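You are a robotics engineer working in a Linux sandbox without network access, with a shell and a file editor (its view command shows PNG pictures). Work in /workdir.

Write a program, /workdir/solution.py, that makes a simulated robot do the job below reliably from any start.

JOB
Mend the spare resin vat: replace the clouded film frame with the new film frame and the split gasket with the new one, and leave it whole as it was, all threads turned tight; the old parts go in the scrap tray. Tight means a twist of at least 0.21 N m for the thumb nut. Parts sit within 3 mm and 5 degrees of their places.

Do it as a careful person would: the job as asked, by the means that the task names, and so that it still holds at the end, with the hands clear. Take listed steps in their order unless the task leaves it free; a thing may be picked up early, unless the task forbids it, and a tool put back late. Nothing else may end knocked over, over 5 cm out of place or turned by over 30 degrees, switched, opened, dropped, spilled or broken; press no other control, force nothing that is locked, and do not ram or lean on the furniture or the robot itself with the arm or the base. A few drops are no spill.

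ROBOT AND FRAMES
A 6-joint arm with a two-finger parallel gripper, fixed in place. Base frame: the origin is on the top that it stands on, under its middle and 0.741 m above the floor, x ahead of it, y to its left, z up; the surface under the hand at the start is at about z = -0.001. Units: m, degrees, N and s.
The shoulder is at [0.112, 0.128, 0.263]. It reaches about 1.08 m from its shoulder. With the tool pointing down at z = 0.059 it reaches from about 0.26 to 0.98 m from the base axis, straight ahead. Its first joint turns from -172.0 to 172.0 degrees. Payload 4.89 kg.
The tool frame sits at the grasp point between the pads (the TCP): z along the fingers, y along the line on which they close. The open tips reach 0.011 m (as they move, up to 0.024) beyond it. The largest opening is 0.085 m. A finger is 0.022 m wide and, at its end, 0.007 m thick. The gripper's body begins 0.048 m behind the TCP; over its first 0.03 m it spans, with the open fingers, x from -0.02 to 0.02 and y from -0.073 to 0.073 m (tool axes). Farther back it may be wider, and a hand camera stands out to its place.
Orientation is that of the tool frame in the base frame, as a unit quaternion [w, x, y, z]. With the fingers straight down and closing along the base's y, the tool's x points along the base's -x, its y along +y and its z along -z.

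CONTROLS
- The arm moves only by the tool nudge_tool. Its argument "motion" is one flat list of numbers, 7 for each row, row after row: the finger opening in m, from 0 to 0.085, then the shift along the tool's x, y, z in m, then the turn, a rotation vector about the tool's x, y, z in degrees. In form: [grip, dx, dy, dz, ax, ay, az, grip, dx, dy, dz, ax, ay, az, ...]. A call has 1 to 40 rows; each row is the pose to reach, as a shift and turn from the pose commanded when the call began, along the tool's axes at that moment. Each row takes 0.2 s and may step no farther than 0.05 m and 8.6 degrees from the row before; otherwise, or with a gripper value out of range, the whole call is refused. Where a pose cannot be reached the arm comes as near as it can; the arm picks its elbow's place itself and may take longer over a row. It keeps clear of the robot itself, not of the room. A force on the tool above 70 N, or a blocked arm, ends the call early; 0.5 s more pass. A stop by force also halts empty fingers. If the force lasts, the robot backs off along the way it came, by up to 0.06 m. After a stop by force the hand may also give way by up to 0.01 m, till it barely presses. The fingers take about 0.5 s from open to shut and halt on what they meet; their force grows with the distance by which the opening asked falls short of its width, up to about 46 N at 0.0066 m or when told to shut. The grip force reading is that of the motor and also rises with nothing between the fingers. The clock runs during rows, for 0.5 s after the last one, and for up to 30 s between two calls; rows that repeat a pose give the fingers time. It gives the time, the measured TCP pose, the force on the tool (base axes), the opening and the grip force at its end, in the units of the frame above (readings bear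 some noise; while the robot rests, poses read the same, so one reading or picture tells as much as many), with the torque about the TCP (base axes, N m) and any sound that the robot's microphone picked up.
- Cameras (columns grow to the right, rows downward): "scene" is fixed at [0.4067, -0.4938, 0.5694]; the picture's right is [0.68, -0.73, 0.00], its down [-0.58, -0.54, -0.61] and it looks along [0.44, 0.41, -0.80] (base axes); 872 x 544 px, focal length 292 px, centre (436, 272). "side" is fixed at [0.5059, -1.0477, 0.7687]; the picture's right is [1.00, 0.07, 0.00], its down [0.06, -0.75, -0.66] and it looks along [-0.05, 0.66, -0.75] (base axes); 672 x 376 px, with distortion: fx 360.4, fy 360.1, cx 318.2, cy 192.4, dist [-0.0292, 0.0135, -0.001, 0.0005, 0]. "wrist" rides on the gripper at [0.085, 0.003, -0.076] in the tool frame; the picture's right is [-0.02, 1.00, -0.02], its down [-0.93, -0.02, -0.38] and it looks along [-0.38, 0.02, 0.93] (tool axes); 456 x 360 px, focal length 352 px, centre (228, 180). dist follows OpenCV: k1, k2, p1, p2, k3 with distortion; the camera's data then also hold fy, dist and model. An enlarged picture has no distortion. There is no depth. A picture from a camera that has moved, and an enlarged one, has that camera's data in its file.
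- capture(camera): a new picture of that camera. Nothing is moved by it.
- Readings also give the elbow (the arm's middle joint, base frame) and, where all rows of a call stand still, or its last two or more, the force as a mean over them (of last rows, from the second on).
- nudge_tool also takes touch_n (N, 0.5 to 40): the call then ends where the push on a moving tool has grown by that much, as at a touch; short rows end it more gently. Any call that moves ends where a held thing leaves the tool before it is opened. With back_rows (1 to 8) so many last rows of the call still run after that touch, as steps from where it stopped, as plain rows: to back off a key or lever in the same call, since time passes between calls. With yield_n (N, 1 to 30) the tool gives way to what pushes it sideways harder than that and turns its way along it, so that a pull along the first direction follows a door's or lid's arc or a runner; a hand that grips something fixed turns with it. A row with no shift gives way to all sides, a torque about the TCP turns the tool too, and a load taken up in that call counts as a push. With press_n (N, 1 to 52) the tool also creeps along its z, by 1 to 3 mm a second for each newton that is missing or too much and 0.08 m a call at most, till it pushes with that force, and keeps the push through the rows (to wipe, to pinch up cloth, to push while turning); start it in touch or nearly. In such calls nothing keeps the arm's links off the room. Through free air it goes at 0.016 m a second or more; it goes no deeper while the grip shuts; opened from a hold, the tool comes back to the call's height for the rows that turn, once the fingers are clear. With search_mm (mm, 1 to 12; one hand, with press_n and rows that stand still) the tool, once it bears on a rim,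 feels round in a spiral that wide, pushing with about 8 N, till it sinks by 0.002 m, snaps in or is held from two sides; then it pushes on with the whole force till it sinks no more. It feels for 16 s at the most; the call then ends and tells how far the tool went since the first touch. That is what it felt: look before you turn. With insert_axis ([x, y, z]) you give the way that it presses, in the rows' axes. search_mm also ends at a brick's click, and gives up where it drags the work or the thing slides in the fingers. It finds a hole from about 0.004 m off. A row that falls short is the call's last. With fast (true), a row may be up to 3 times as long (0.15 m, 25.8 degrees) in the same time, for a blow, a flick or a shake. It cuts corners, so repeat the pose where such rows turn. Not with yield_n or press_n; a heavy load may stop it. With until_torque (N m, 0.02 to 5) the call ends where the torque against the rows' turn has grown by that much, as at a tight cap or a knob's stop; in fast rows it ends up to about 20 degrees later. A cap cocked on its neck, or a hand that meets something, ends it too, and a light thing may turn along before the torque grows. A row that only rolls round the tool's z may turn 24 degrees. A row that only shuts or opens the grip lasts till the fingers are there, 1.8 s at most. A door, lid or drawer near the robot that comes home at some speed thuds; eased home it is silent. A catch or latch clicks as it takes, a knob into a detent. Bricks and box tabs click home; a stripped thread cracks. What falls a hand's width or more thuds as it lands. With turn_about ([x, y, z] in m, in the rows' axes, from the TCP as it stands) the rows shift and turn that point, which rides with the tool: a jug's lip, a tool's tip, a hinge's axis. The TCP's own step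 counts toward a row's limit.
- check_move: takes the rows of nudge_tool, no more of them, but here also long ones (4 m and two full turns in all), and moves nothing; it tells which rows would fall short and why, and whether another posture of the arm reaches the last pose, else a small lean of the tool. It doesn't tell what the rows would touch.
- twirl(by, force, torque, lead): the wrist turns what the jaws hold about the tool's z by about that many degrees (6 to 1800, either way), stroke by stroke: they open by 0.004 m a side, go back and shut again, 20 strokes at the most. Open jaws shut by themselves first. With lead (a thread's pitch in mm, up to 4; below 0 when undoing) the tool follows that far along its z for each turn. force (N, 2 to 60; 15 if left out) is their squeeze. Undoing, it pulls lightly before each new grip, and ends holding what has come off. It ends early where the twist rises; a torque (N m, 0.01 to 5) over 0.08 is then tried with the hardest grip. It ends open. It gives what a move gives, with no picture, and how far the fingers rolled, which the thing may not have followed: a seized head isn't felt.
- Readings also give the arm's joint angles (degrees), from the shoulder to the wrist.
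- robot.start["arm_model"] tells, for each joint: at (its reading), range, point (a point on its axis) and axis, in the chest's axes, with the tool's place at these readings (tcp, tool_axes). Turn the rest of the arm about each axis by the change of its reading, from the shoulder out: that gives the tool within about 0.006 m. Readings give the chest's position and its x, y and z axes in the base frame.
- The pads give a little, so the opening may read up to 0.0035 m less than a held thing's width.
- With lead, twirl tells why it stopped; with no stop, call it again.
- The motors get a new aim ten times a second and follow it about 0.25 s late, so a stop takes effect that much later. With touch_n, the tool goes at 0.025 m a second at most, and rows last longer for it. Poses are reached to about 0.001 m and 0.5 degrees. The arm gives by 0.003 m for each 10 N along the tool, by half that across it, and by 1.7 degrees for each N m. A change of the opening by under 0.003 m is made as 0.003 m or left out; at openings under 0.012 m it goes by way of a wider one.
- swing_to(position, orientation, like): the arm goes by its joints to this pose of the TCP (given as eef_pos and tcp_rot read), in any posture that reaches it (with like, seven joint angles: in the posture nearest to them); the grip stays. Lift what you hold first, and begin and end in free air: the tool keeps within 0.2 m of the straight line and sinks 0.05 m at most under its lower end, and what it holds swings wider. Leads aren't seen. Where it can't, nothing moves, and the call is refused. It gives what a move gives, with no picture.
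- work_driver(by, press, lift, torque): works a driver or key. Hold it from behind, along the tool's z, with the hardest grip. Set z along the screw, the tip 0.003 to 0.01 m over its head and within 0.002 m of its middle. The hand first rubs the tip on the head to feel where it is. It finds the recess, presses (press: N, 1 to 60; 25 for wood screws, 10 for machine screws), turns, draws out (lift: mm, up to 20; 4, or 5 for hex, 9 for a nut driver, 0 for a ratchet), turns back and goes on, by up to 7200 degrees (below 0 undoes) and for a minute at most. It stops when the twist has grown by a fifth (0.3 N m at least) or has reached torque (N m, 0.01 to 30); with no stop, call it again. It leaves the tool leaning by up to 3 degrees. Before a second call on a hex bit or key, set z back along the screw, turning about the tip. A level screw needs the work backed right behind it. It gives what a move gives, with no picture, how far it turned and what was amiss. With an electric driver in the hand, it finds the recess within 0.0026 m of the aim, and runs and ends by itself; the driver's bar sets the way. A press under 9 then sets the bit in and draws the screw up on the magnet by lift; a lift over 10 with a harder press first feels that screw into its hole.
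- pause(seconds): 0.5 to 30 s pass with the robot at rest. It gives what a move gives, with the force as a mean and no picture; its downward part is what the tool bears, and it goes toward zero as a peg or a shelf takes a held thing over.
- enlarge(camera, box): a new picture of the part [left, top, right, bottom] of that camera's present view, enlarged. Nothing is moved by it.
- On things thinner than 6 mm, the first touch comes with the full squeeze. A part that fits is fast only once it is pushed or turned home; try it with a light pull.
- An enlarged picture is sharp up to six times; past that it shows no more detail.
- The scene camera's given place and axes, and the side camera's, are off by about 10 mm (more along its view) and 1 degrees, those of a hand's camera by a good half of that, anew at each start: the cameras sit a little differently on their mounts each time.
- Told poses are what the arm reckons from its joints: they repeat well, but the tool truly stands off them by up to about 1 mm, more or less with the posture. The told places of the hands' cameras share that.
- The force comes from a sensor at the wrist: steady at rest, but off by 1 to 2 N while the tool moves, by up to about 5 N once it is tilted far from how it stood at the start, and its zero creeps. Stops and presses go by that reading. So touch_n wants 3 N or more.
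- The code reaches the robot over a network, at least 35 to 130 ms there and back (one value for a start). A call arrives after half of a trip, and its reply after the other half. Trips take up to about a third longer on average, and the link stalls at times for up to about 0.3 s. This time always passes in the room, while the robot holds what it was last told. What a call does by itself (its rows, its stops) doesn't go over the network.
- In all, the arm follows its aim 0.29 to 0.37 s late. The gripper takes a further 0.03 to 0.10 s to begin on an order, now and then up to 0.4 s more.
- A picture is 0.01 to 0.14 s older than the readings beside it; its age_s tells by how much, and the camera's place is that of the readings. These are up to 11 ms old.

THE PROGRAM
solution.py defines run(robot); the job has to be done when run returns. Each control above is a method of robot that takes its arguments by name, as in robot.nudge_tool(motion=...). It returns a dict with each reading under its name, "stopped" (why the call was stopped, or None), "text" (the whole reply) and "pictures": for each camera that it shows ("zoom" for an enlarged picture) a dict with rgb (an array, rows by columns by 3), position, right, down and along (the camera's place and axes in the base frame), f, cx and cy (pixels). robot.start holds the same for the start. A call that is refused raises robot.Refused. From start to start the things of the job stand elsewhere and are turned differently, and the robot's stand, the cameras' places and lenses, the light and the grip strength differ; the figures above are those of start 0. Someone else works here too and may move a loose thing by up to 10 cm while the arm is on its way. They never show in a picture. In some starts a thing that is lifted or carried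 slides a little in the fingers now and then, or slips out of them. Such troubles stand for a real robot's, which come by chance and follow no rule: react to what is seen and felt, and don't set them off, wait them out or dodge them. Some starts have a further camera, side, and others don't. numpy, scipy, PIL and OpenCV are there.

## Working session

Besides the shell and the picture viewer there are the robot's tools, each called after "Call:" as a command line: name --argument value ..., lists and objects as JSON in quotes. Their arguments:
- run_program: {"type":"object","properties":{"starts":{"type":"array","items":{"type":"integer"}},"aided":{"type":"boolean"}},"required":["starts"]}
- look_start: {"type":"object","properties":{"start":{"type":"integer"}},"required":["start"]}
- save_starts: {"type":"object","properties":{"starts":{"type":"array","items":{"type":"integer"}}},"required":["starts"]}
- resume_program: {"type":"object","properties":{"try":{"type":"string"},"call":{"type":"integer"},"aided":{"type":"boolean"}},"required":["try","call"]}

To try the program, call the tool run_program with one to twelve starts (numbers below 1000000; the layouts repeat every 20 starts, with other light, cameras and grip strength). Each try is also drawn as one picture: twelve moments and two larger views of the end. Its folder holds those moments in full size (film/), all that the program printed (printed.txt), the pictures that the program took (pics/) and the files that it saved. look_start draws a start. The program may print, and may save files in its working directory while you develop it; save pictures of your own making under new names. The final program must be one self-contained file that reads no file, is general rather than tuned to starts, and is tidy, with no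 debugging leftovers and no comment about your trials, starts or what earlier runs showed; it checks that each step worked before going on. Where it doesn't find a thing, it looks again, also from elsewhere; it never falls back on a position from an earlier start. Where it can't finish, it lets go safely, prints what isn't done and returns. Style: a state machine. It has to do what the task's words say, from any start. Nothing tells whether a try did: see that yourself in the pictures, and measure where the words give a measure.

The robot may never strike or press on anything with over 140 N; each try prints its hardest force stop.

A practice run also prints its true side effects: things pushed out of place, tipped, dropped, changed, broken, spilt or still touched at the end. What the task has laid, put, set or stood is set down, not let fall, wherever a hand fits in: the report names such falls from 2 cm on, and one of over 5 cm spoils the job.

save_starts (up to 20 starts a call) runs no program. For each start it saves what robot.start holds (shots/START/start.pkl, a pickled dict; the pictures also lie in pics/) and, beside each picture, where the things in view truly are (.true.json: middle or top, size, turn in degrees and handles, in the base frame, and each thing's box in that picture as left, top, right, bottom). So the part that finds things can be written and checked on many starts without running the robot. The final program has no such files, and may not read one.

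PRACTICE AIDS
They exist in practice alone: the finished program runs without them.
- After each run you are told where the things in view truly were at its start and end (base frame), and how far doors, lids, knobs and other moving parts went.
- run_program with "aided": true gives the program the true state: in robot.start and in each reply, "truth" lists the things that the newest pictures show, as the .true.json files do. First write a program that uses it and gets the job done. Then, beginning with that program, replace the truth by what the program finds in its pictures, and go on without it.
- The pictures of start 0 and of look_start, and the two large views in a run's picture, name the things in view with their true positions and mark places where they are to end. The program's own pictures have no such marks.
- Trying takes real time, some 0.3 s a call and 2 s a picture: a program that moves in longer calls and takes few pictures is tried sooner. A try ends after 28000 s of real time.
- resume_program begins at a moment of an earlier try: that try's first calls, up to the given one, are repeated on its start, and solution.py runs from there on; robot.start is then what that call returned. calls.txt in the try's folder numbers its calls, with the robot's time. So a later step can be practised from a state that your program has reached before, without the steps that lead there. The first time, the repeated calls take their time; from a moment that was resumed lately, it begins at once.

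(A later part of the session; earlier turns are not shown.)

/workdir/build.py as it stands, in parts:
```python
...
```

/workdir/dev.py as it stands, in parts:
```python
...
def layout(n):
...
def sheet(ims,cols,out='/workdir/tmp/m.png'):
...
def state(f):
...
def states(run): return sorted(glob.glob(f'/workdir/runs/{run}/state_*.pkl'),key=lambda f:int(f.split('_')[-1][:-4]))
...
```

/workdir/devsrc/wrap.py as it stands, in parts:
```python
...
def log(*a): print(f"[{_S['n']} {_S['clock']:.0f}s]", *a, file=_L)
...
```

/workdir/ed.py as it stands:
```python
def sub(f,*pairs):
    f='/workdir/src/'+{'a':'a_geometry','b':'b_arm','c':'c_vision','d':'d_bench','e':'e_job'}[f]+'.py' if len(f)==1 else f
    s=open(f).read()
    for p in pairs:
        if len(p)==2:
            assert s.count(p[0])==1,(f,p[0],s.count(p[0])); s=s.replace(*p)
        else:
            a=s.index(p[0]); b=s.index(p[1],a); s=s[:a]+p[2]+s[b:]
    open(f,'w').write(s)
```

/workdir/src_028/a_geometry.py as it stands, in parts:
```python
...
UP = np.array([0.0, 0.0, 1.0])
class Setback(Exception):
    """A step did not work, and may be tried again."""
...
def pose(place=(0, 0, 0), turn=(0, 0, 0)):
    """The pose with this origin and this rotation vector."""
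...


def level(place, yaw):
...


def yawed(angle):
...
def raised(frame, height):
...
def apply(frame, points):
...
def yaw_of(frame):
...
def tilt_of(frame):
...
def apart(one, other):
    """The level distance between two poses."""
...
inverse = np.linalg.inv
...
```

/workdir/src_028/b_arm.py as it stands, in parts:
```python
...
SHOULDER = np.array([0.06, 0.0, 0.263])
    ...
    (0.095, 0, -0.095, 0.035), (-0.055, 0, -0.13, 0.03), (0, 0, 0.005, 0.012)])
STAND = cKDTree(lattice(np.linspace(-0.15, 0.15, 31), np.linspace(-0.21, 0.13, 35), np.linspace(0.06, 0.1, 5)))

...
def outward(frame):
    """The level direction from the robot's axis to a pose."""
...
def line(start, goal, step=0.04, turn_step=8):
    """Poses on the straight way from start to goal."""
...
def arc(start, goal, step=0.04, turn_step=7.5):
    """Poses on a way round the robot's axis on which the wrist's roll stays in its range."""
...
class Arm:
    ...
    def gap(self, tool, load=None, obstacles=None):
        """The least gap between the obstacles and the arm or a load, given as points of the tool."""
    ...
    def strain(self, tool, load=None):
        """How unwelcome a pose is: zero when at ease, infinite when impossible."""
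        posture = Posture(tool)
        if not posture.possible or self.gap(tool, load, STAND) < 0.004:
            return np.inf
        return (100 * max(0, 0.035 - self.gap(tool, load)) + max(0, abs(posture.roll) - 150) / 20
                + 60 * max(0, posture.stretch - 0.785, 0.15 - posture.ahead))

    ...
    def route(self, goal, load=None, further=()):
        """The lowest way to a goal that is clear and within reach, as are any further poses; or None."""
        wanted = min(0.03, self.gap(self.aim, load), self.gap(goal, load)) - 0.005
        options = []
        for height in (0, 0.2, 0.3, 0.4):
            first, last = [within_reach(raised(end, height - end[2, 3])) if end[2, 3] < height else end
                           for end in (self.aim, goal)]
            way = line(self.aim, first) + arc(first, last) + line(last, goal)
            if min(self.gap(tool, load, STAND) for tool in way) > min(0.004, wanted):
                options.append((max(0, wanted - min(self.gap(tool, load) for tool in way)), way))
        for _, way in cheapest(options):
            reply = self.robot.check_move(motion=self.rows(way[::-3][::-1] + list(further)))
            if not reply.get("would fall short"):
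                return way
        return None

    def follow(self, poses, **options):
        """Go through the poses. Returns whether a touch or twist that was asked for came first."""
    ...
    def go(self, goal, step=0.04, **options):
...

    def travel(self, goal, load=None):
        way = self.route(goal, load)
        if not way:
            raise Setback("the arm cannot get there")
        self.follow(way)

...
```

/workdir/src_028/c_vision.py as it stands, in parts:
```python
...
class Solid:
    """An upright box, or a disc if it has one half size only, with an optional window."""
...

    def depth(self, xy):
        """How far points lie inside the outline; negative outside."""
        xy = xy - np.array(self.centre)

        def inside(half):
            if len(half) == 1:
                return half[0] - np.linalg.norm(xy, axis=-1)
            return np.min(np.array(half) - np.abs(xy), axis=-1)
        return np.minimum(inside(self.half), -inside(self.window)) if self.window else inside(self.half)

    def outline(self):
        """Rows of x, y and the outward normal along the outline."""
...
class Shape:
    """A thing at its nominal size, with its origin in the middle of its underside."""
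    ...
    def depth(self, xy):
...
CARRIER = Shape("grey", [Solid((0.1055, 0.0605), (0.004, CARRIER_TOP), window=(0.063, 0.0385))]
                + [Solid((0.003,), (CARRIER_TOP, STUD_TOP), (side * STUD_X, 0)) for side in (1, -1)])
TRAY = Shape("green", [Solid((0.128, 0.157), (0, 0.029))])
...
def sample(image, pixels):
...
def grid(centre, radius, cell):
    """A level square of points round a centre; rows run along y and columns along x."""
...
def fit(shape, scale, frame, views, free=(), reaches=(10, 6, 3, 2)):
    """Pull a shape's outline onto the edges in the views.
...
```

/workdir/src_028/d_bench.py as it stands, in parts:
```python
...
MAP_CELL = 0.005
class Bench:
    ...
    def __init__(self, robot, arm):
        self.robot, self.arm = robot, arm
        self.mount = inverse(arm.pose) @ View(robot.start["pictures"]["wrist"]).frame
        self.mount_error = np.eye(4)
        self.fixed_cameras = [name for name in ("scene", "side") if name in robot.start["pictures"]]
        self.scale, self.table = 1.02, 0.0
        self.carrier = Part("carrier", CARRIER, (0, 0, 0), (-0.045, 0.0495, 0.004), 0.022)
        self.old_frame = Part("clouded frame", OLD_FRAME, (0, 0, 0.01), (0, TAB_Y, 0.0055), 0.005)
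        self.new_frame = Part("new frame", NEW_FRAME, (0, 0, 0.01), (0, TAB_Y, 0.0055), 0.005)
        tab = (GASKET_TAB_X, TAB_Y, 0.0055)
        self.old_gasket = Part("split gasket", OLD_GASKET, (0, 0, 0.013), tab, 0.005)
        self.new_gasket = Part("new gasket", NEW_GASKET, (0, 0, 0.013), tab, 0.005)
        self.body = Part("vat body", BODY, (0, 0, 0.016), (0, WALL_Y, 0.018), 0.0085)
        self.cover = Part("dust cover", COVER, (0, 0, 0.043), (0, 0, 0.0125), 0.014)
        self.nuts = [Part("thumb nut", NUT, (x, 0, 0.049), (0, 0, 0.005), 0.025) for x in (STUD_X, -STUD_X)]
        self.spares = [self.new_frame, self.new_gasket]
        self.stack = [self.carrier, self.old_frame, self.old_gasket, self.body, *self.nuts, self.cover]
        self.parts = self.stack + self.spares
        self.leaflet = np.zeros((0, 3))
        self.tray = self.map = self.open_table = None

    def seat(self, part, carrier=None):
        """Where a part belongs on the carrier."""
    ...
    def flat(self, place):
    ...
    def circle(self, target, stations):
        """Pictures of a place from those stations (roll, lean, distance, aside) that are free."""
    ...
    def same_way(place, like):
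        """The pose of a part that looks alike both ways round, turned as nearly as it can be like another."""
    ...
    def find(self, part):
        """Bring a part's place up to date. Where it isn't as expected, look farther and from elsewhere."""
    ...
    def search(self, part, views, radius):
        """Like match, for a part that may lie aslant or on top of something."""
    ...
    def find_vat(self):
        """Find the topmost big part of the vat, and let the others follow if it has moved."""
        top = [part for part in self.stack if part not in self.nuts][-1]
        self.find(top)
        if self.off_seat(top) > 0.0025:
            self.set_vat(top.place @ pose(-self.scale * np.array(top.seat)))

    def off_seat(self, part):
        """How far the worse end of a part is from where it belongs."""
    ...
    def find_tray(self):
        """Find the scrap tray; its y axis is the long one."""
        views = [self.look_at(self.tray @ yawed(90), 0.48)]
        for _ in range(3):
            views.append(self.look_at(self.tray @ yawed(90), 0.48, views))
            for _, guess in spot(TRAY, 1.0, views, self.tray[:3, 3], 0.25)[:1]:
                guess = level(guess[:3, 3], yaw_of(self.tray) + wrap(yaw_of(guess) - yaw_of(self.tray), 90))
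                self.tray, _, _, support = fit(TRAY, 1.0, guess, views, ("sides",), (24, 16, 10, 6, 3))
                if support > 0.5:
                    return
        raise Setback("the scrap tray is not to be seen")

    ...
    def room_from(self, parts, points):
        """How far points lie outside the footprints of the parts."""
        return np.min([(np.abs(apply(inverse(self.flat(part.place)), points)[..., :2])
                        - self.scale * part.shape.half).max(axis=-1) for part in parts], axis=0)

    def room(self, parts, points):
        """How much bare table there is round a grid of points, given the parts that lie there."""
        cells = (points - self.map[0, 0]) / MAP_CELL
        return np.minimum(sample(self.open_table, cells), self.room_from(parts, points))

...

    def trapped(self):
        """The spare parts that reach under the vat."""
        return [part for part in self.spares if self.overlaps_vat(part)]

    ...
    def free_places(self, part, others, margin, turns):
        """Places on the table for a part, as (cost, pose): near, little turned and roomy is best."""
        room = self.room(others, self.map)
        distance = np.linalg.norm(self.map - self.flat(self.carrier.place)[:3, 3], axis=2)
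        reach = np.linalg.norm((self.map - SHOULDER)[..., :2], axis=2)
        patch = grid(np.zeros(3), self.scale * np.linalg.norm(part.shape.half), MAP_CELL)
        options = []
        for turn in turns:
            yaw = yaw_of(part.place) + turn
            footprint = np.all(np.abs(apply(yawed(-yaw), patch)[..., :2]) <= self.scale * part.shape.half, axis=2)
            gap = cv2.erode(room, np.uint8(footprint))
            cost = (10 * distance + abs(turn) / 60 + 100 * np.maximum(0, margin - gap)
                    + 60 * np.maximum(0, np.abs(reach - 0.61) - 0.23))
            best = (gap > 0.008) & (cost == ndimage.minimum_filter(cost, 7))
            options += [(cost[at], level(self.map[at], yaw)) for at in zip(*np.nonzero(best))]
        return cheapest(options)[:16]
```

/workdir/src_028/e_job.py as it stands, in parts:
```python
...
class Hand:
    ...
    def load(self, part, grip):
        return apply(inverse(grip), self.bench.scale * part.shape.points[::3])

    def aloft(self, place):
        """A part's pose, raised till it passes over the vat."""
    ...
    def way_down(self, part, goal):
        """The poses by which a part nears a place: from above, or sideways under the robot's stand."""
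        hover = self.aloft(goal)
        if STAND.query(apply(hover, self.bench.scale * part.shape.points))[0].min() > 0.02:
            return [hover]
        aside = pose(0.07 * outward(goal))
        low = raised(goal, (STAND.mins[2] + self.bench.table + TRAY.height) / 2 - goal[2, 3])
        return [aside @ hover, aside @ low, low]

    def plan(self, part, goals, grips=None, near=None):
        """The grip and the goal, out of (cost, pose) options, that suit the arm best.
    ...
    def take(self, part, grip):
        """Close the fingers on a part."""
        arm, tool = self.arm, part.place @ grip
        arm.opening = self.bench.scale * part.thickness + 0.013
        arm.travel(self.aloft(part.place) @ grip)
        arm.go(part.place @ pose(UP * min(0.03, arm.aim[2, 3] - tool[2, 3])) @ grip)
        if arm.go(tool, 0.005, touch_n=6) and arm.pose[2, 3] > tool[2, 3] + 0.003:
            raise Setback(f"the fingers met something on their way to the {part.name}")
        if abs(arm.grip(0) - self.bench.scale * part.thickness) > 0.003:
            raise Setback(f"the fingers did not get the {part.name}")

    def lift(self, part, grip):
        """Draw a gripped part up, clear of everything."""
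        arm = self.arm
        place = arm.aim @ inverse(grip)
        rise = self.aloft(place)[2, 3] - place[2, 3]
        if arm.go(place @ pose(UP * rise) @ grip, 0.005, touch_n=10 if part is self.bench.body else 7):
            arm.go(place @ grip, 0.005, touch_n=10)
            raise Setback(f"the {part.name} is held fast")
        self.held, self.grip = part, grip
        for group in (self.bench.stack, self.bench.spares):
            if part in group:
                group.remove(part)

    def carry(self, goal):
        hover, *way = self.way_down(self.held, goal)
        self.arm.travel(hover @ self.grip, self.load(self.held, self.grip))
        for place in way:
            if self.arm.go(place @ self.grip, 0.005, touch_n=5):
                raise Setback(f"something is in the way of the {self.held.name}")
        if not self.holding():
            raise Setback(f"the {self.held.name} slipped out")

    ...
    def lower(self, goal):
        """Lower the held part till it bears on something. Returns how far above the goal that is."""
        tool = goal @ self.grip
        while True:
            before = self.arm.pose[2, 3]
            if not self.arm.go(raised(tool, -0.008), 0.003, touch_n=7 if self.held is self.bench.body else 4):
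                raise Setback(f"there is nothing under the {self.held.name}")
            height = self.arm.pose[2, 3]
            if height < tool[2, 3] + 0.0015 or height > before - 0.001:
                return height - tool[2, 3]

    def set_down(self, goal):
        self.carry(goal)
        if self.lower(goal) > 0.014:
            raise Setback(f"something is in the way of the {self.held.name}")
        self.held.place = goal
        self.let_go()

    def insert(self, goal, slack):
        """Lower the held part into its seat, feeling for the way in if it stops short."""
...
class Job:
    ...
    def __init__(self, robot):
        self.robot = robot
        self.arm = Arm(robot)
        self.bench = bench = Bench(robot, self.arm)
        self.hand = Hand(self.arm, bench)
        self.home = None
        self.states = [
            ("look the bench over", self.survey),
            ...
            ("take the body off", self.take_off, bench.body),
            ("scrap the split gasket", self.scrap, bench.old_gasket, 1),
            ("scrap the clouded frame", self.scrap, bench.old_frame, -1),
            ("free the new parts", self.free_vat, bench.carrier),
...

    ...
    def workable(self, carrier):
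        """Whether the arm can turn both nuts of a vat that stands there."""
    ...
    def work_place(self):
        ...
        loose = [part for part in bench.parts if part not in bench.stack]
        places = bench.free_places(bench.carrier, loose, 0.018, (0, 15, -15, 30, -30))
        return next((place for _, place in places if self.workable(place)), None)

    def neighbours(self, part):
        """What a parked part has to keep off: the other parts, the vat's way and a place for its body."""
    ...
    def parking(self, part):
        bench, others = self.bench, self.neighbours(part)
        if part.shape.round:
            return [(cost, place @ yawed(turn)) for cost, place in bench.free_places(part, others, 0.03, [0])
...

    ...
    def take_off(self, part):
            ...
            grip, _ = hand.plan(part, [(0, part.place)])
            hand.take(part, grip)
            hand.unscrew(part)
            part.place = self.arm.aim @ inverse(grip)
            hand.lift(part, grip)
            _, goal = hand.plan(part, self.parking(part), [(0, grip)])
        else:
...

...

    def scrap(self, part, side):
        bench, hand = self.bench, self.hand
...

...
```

View /workdir/tmp/m.png

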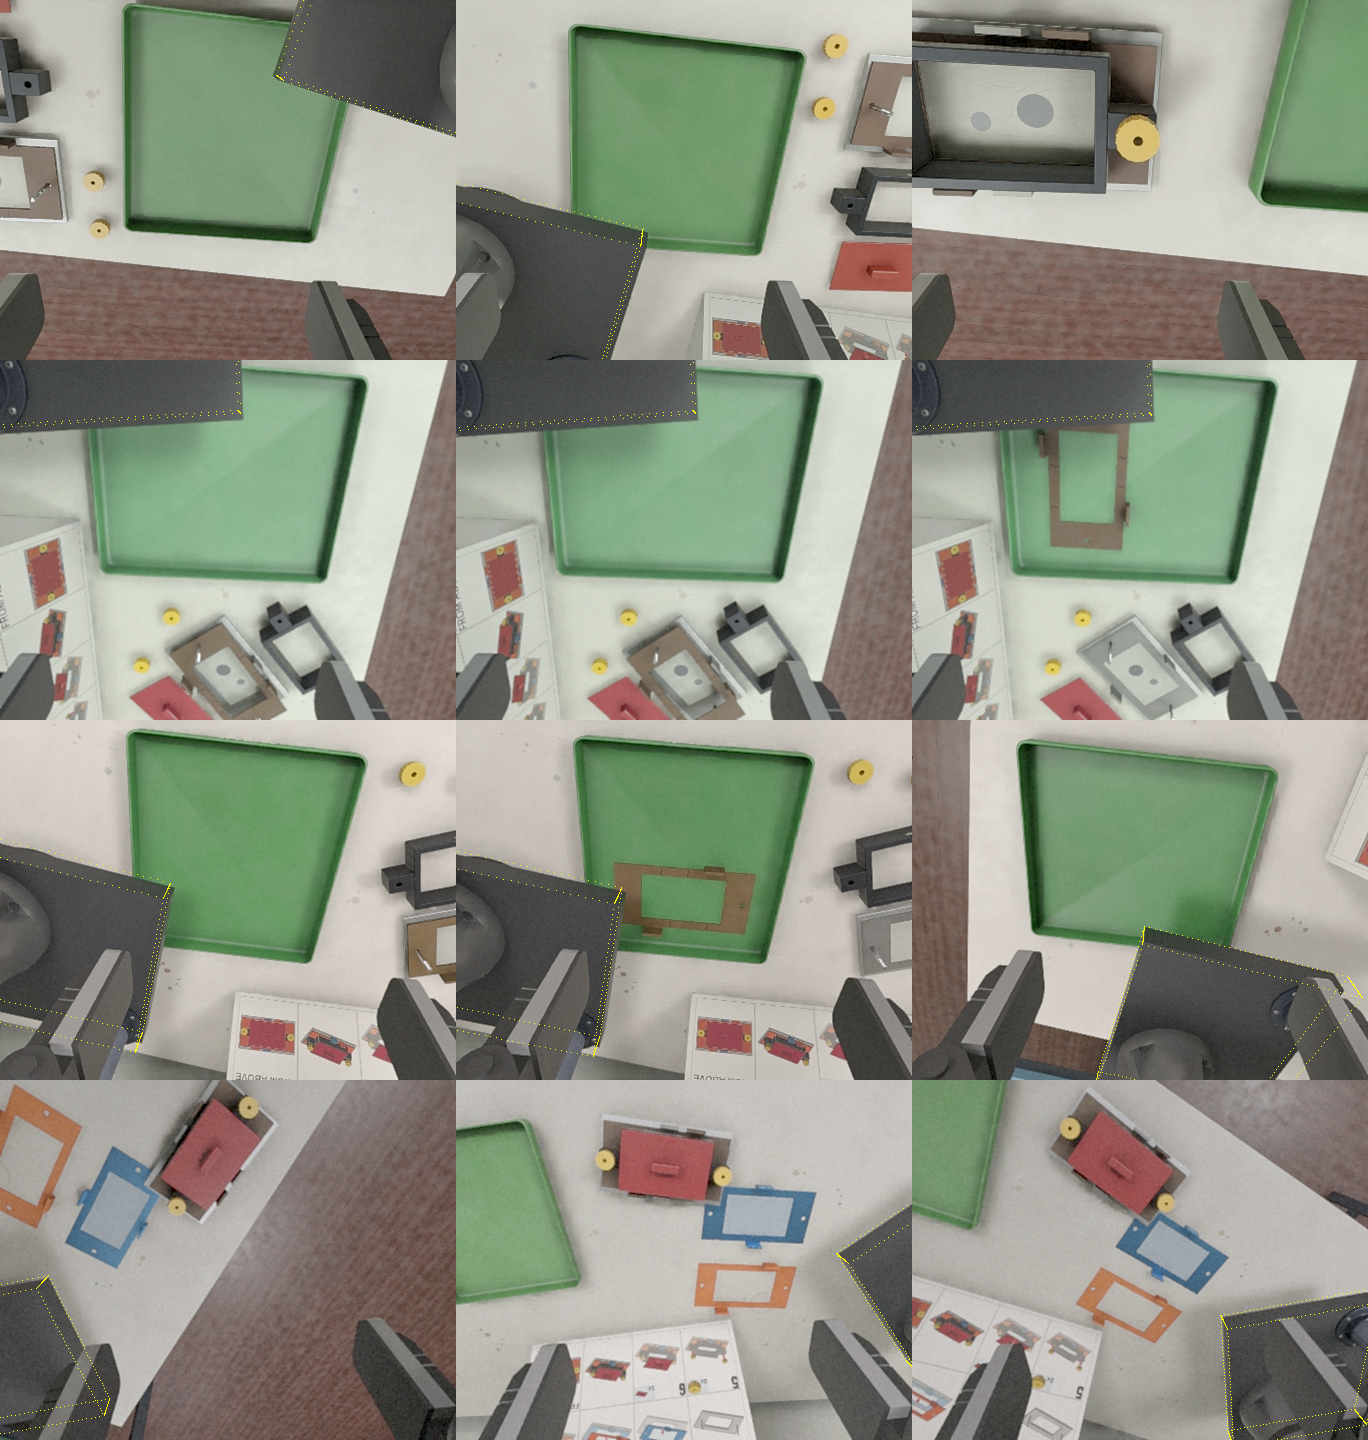

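```bash
cd /workdir && cat >> dev.py <<'E'
def plan_view(b,extra=(),k=4):
    im=cv2.resize(np.uint8((b.open_table>0)*200+30),None,fx=k,fy=k,interpolation=0); im=np.dstack([im]*3)
    P=lambda p:np.round(((np.array(p)-b.map[0,0])[...,:2]/MAP_CELL+.5)*k).astype(np.int32)
    C=dict(red=(255,60,0),blue=(0,80,255),black=(0,0,0),grey=(120,120,120),yellow=(200,160,0),brown=(120,80,0))
    for sh,pl,c in [(p.shape,p.place,C[p.shape.colour]) for p in b.parts]+[(s,p,(0,170,0)) for s,p in extra]:
        for q in P(apply(pl,b.scale*sh.points)): cv2.circle(im,tuple(q.tolist()),1,c,-1)
    for r in (.36,.9,1.0): cv2.circle(im,tuple(P(SHOULDER).tolist()),int(r/MAP_CELL*k),(0,200,200))
    return im[::-1][20*k:-20*k,20*k:-20*k].copy()
E
cat > tmp/t14.py <<'E'
from dev import *
ims=[]
for r in ('028_start15','028_start7'):
    j=state(states(r)[1]); b=j.bench
    loose=[p for p in b.parts if p not in b.stack]
    o=b.free_places(b.carrier, loose, 0.018, range(-90,90,10))
    for c,p in o[:4]: print('  ',round(c,1),p[:2,3],round(yaw_of(p)),j.workable(p))
    ims.append(plan_view(b,[(CARRIER,o[0][1])]))
sheet(ims,2); print('ok')
E
./py tmp/t14.py
```

```text
   14.6 [ 0.0239 -1.0077] 94 False
   14.7 [ 0.0389 -1.0077] 104 False
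   14.9 [ 0.0489 -1.0077] 114 False
   15.3 [ 0.0389 -1.0027] 154 False
   3.4 [ 0.1488 -0.6489] 3 True
   3.5 [ 0.1688 -0.6489] 3 True
   3.6 [ 0.1988 -0.6539] 3 True
   3.6 [ 0.3488 -0.6589] -7 True
ok
```

View /workdir/tmp/m.png

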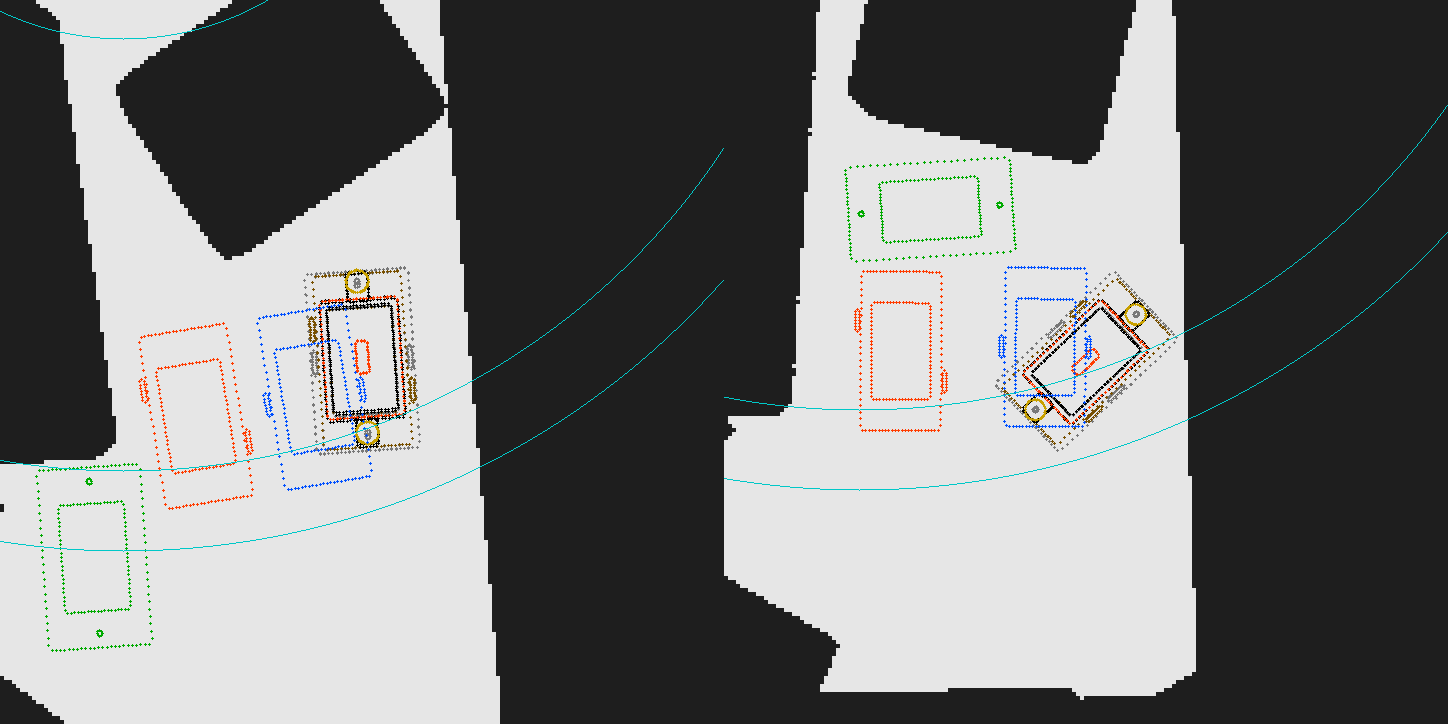

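```bash
cd /workdir && cat > tmp/t14.py <<'E'
from dev import *
ims=[]
for r in ('028_start15','028_start7'):
    j=state(states(r)[1]); b=j.bench; T=layout(int(r[9:])); t=T['scrap tray']; TR=level(t['centre'],t['yaw']); print(t['size'])
    out=b.scale*np.insert(CARRIER.solids[0].outline()[:,:2],2,0,axis=1)
    room=np.minimum(b.open_table-MAP_CELL*ndimage.distance_transform_edt(b.open_table==0),np.min([-b.scale*p.shape.depth(apply(inverse(p.place),b.map)[...,:2]/b.scale) for p in b.spares],axis=0)).astype(np.float32)
    res=[]; C=grid(b.flat(b.carrier.place)[:3,3]+(0,.1,0),.12,.004).reshape(-1,1,3)
    for yaw in range(0,180,4):
        g=sample(room,(C+apply(yawed(yaw),out)-b.map[0,0])/MAP_CELL).min(1); res.append((g.max(),yaw,C[g.argmax(),0]))
    res.sort(key=lambda x:-x[0]); print([(round(float(a),4),y,c[:2]) for a,y,c in res[:6]])
    ims.append(plan_view(b,[(CARRIER,level(res[0][2],res[0][1])),(Shape('',[Solid(tuple(np.array(t['size'][:2])/2/b.scale),(0,.03))]),TR)]))
sheet(ims,2); print('ok')
E
./py tmp/t14.py
```

```text
[0.246, 0.318, 0.03]
[(0.0077, 96, array([ 0.4109, -0.6547])), (0.005, 100, array([ 0.4069, -0.6627])), (0.0047, 104, array([ 0.4029, -0.6707])), (0.0025, 92, array([ 0.4109, -0.6507])), (0.0018, 108, array([ 0.3949, -0.6587])), (0.0009, 112, array([ 0.3909, -0.6547]))]
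[0.256, 0.301, 0.032]
[(0.0077, 176, array([ 0.2238, -0.6469])), (0.0077, 172, array([ 0.2358, -0.6429])), (0.0077, 168, array([ 0.2238, -0.6349])), (0.0075, 0, array([ 0.2238, -0.6509])), (0.0055, 4, array([ 0.2238, -0.6549])), (0.0003, 88, array([ 0.4038, -0.8269]))]
ok
```

```bash
cd /workdir && python3 - <<'E'
from ed import sub
sub('b',
("np.linspace(-0.15, 0.15, 31), np.linspace(-0.21, 0.13, 35), np.linspace(0.06, 0.1, 5)","np.linspace(-0.155, 0.155, 32), np.linspace(-0.215, 0.135, 36), np.linspace(0.06, 0.1, 5)"),
("            way = line(self.aim, first) + arc(first, last) + line(last, goal)\n",
'''            corners = [self.aim, first, *map(within_reach, arc(first, last)[:-1]), last, goal]
            way = [tool for a, b in zip(corners, corners[1:]) if a is not b for tool in line(a, b, 0.046)]
'''),
("self.gap(tool, load, STAND) < 0.004","self.gap(tool, load, STAND) < 0.007"),
("> min(0.004, wanted)","> min(0.007, wanted)"),
("    def travel(",'''    def feel(self, goal, force, near=0.0):
        """Go gently towards a goal till the way is barred. Returns whether it was.

        A touch farther than near from the goal counts only if the tool then gets no further.
        """
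        stops = []
        while self.go(goal, 0.004, touch_n=force):
            stops.append(np.linalg.norm((goal - self.pose)[:3, 3]))
            if stops[-1] < near or len(stops) > 1 and stops[-1] > stops[-2] - 0.001:
                return True
        return False

    def travel('''),
)
sub('c',
('''    def depth(self, xy):
        """How far points''','''    def depth(self, xy, hollow=True):
        """How far points'''),
("        return np.minimum(inside(self.half), -inside(self.window)) if self.window else inside(self.half)\n",
'''        return np.minimum(inside(self.half), -inside(self.window) if self.window and hollow else np.inf)
'''),
('''    def depth(self, xy):
        return np.max([solid.depth(xy) for''','''    def depth(self, xy, hollow=True):
        return np.max([solid.depth(xy, hollow) for'''),
)
sub('d',
('''        return np.min([(np.abs(apply''','''    def room(self''','''        return -self.scale * np.max([
            part.shape.depth(apply(inverse(self.flat(part.place)), points)[..., :2] / self.scale, False)
            for part in parts], axis=0)

'''),
('''            footprint = np.all(np.abs(apply(yawed(-yaw), patch)[..., :2]) <= self.scale * part.shape.half, axis=2)
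''','''            footprint = part.shape.depth(apply(yawed(-yaw), patch)[..., :2] / self.scale, False) > 0
'''),
("best = (gap > 0.008) &","best = (gap > 0.006) &"),
('''        if self.off_seat(top) > 0.0025:
''','''        rigid = top is self.carrier or any(nut in self.stack for nut in self.nuts)
        if self.off_seat(top) > 0.0025 and (rigid or abs((top.place - self.seat(top))[2, 3]) < 0.003):
'''),
("self.tray, _, _, support = fit(TRAY","self.tray, self.tray_size, _, support = fit(TRAY"),
("self.tray = self.map = self.open_table = None","self.tray = self.tray_size = self.map = self.open_table = None"),
("    def trapped(self):",'''    def in_tray(self, part):
        outline = apply(inverse(self.tray) @ part.place, self.scale * part.shape.points)
        return TRAY.depth((outline / self.tray_size)[:, :2]).min() > 0.002

    def trapped(self):'''),
("        self.spares = [self.new_frame, self.new_gasket]\n","        self.worn, self.spares = [self.old_frame, self.old_gasket], [self.new_frame, self.new_gasket]\n"),
)
sub('e',
('''        hover = self.aloft(goal)
        if STAND''','''        low = raised(goal''','''        hover, outline = self.aloft(goal), self.bench.scale * part.shape.points
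        asides = (pose(0.01 * step * outward(goal)) for step in itertools.count())
        aside = next(shift for shift in asides if STAND.query(apply(shift @ hover, outline))[0].min() > 0.022)
        if not aside[:3, 3].any():
            return [hover]
'''),
("part.shape.points[::3]","part.shape.points[::2]"),
('''        if arm.go(tool, 0.005, touch_n=6) and''','''        if arm.feel(tool, 6) and'''),
('''        arm = self.arm
        place = arm.aim @ inverse(grip)
''','''        self.held, self.grip = part, grip''','''        arm, bench = self.arm, self.bench
        place = arm.aim @ inverse(grip)
        if part in bench.stack and not part.shape.round and tilt_of(inverse(bench.carrier.place) @ place) > 3:
            place[:3, :3] = bench.same_way(bench.carrier.place, place)[:3, :3]
            arm.follow(line(arm.aim, place @ grip, turn_step=2))
        rise = self.aloft(place)[2, 3] - place[2, 3]
        if arm.feel(place @ pose(UP * rise) @ grip, 10 if part is bench.body else 7):
            arm.feel(place @ grip, 10)
            raise Setback(f"the {part.name} is held fast")
'''),
("        for group in (self.bench.stack, self.bench.spares):","        for group in (bench.stack, bench.spares):"),
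('''"""Draw a gripped part up, clear of everything."""''','''"""Draw a gripped part up, clear of everything; one that is cocked on the studs is set straight."""'''),
("            if self.arm.go(place @ self.grip, 0.005, touch_n=5):","            if self.arm.feel(place @ self.grip, 5):"),
('''        while True:
            before''','''    def set_down''','''        if not self.arm.feel(raised(tool, -0.008), 7 if self.held is self.bench.body else 4, 0.0095):
            raise Setback(f"there is nothing under the {self.held.name}")
        return self.arm.pose[2, 3] - tool[2, 3]

'''),
("        if self.lower(goal) > 0.014:","        if self.lower(goal) > (0.024 if self.held in self.bench.worn else 0.014):"),
("0.018, (0, 15, -15, 30, -30))","0.018, (0, 3, -3, 7, -7, 15, -15, 30, -30))"),
('''            ("scrap the split gasket", self.scrap, bench.old_gasket, 1),
            ("scrap the clouded frame", self.scrap, bench.old_frame, -1),''','''            ("scrap the split gasket", self.scrap, bench.old_gasket),
            ("scrap the clouded frame", self.scrap, bench.old_frame),'''),
('''        bench, others = self.bench, self.neighbours(part)
''','''        """Where a part that comes off the vat can go, as (cost, pose)."""
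        bench, others = self.bench, self.neighbours(part)
        if part in bench.worn:
            slots = [bench.tray @ level((0, side * 0.0615 * bench.scale, 0.003), turn)
                     for side in (1, -1) for turn in (0, 180)]
            return [(200 * max(0, 0.11 - min(apart(slot, other.place) for other in others)), slot) for slot in slots]
'''),
("    def scrap(self","        hand.take(part, grip)\n        hand.lift(part, grip)\n        hand.set_down(goal)\n\n    def fetch",'''    def scrap(self, part):
        bench, hand = self.bench, self.hand
        bench.find_tray()
        if bench.in_tray(part):
            return
        bench.find_vat() if part in bench.stack else bench.find(part)
        grip, goal = hand.plan(part, self.parking(part), near=bench.tray)
'''),
)
E
python3 build.py; W=120 ./lg 028_start5 420 560 | grep -A24 "until_torque.*stopped" | awk '{print $1,$(NF-11),$(NF-10),$(NF-9),$(NF-2),$NF}' | head -60 | paste - - -
```

```text
1493 lines
```

```bash
cd /workdir && cat > tq.py <<'E'
import sys,re,glob
for f in sorted(glob.glob(f'runs/{sys.argv[1]}/log.txt')):
    on=False; out=''
    for l in open(f):
        m=re.search(r'j6 (\S+) F \[.*?\] T \[.*, (\S+)\] w (\S+)',l)
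        if 'until_torque' in l: on='stopped' in l; out+=f'\n  stop@{m[1]} ' if on else '.'
        elif 'STATE' in l: on=False
        elif on and m and float(m[3])<.03: out+=f"{float(m[2])*100:.0f}/{m[3][-2:]} "
    print(f[5:-8],out)
E
python3 tq.py '028*'
```

```text
028_start14 ......
  stop@-114.3 -4/57 9/57 13/52 -1/45 29/24 29/35 26/35 40/24 42/24 28/24 27/24 23/24 17/45 25/45 30/47 28/47 31/52 23/52 25/57 18/57 8/52 -13/45 34/24 42/45 ......
  stop@-126.1 2/45 20/45 25/45 38/45 41/45 60/47 
028_start15 
028_start18 ......
  stop@-63.5 10/47 16/45 12/35 2/35 21/33 35/33 51/35 51/35 ......
  stop@-84.1 9/45 33/45 46/45 51/45 61/45 
028_start19 
028_start36 
028_start5 .....
  stop@-109.8 -1/48 28/48 30/48 45/48 43/48 44/51 .....
  stop@-131.3 -2/48 18/48 24/48 34/48 45/48 49/48 39/51 
028_start7 
028_start8 .....
  stop@-3.0 -8/35 23/35 32/35 43/35 45/35 58/35 .....
  stop@11.1 4/35 18/35 34/35 29/35 51/35 63/35 67/39 
```

```bash
cd /workdir && ls && wc -l src/*.py
```

```text
build.py
dev.py
devsrc
ed.py
lg
lib0.py
mont.py
pics
py
runs
shots
solution.py
src
src_028
start0
tmp
tq.py
   85 src/a_geometry.py
  225 src/b_arm.py
  306 src/c_vision.py
  338 src/d_bench.py
  445 src/e_job.py
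 1399 total
```

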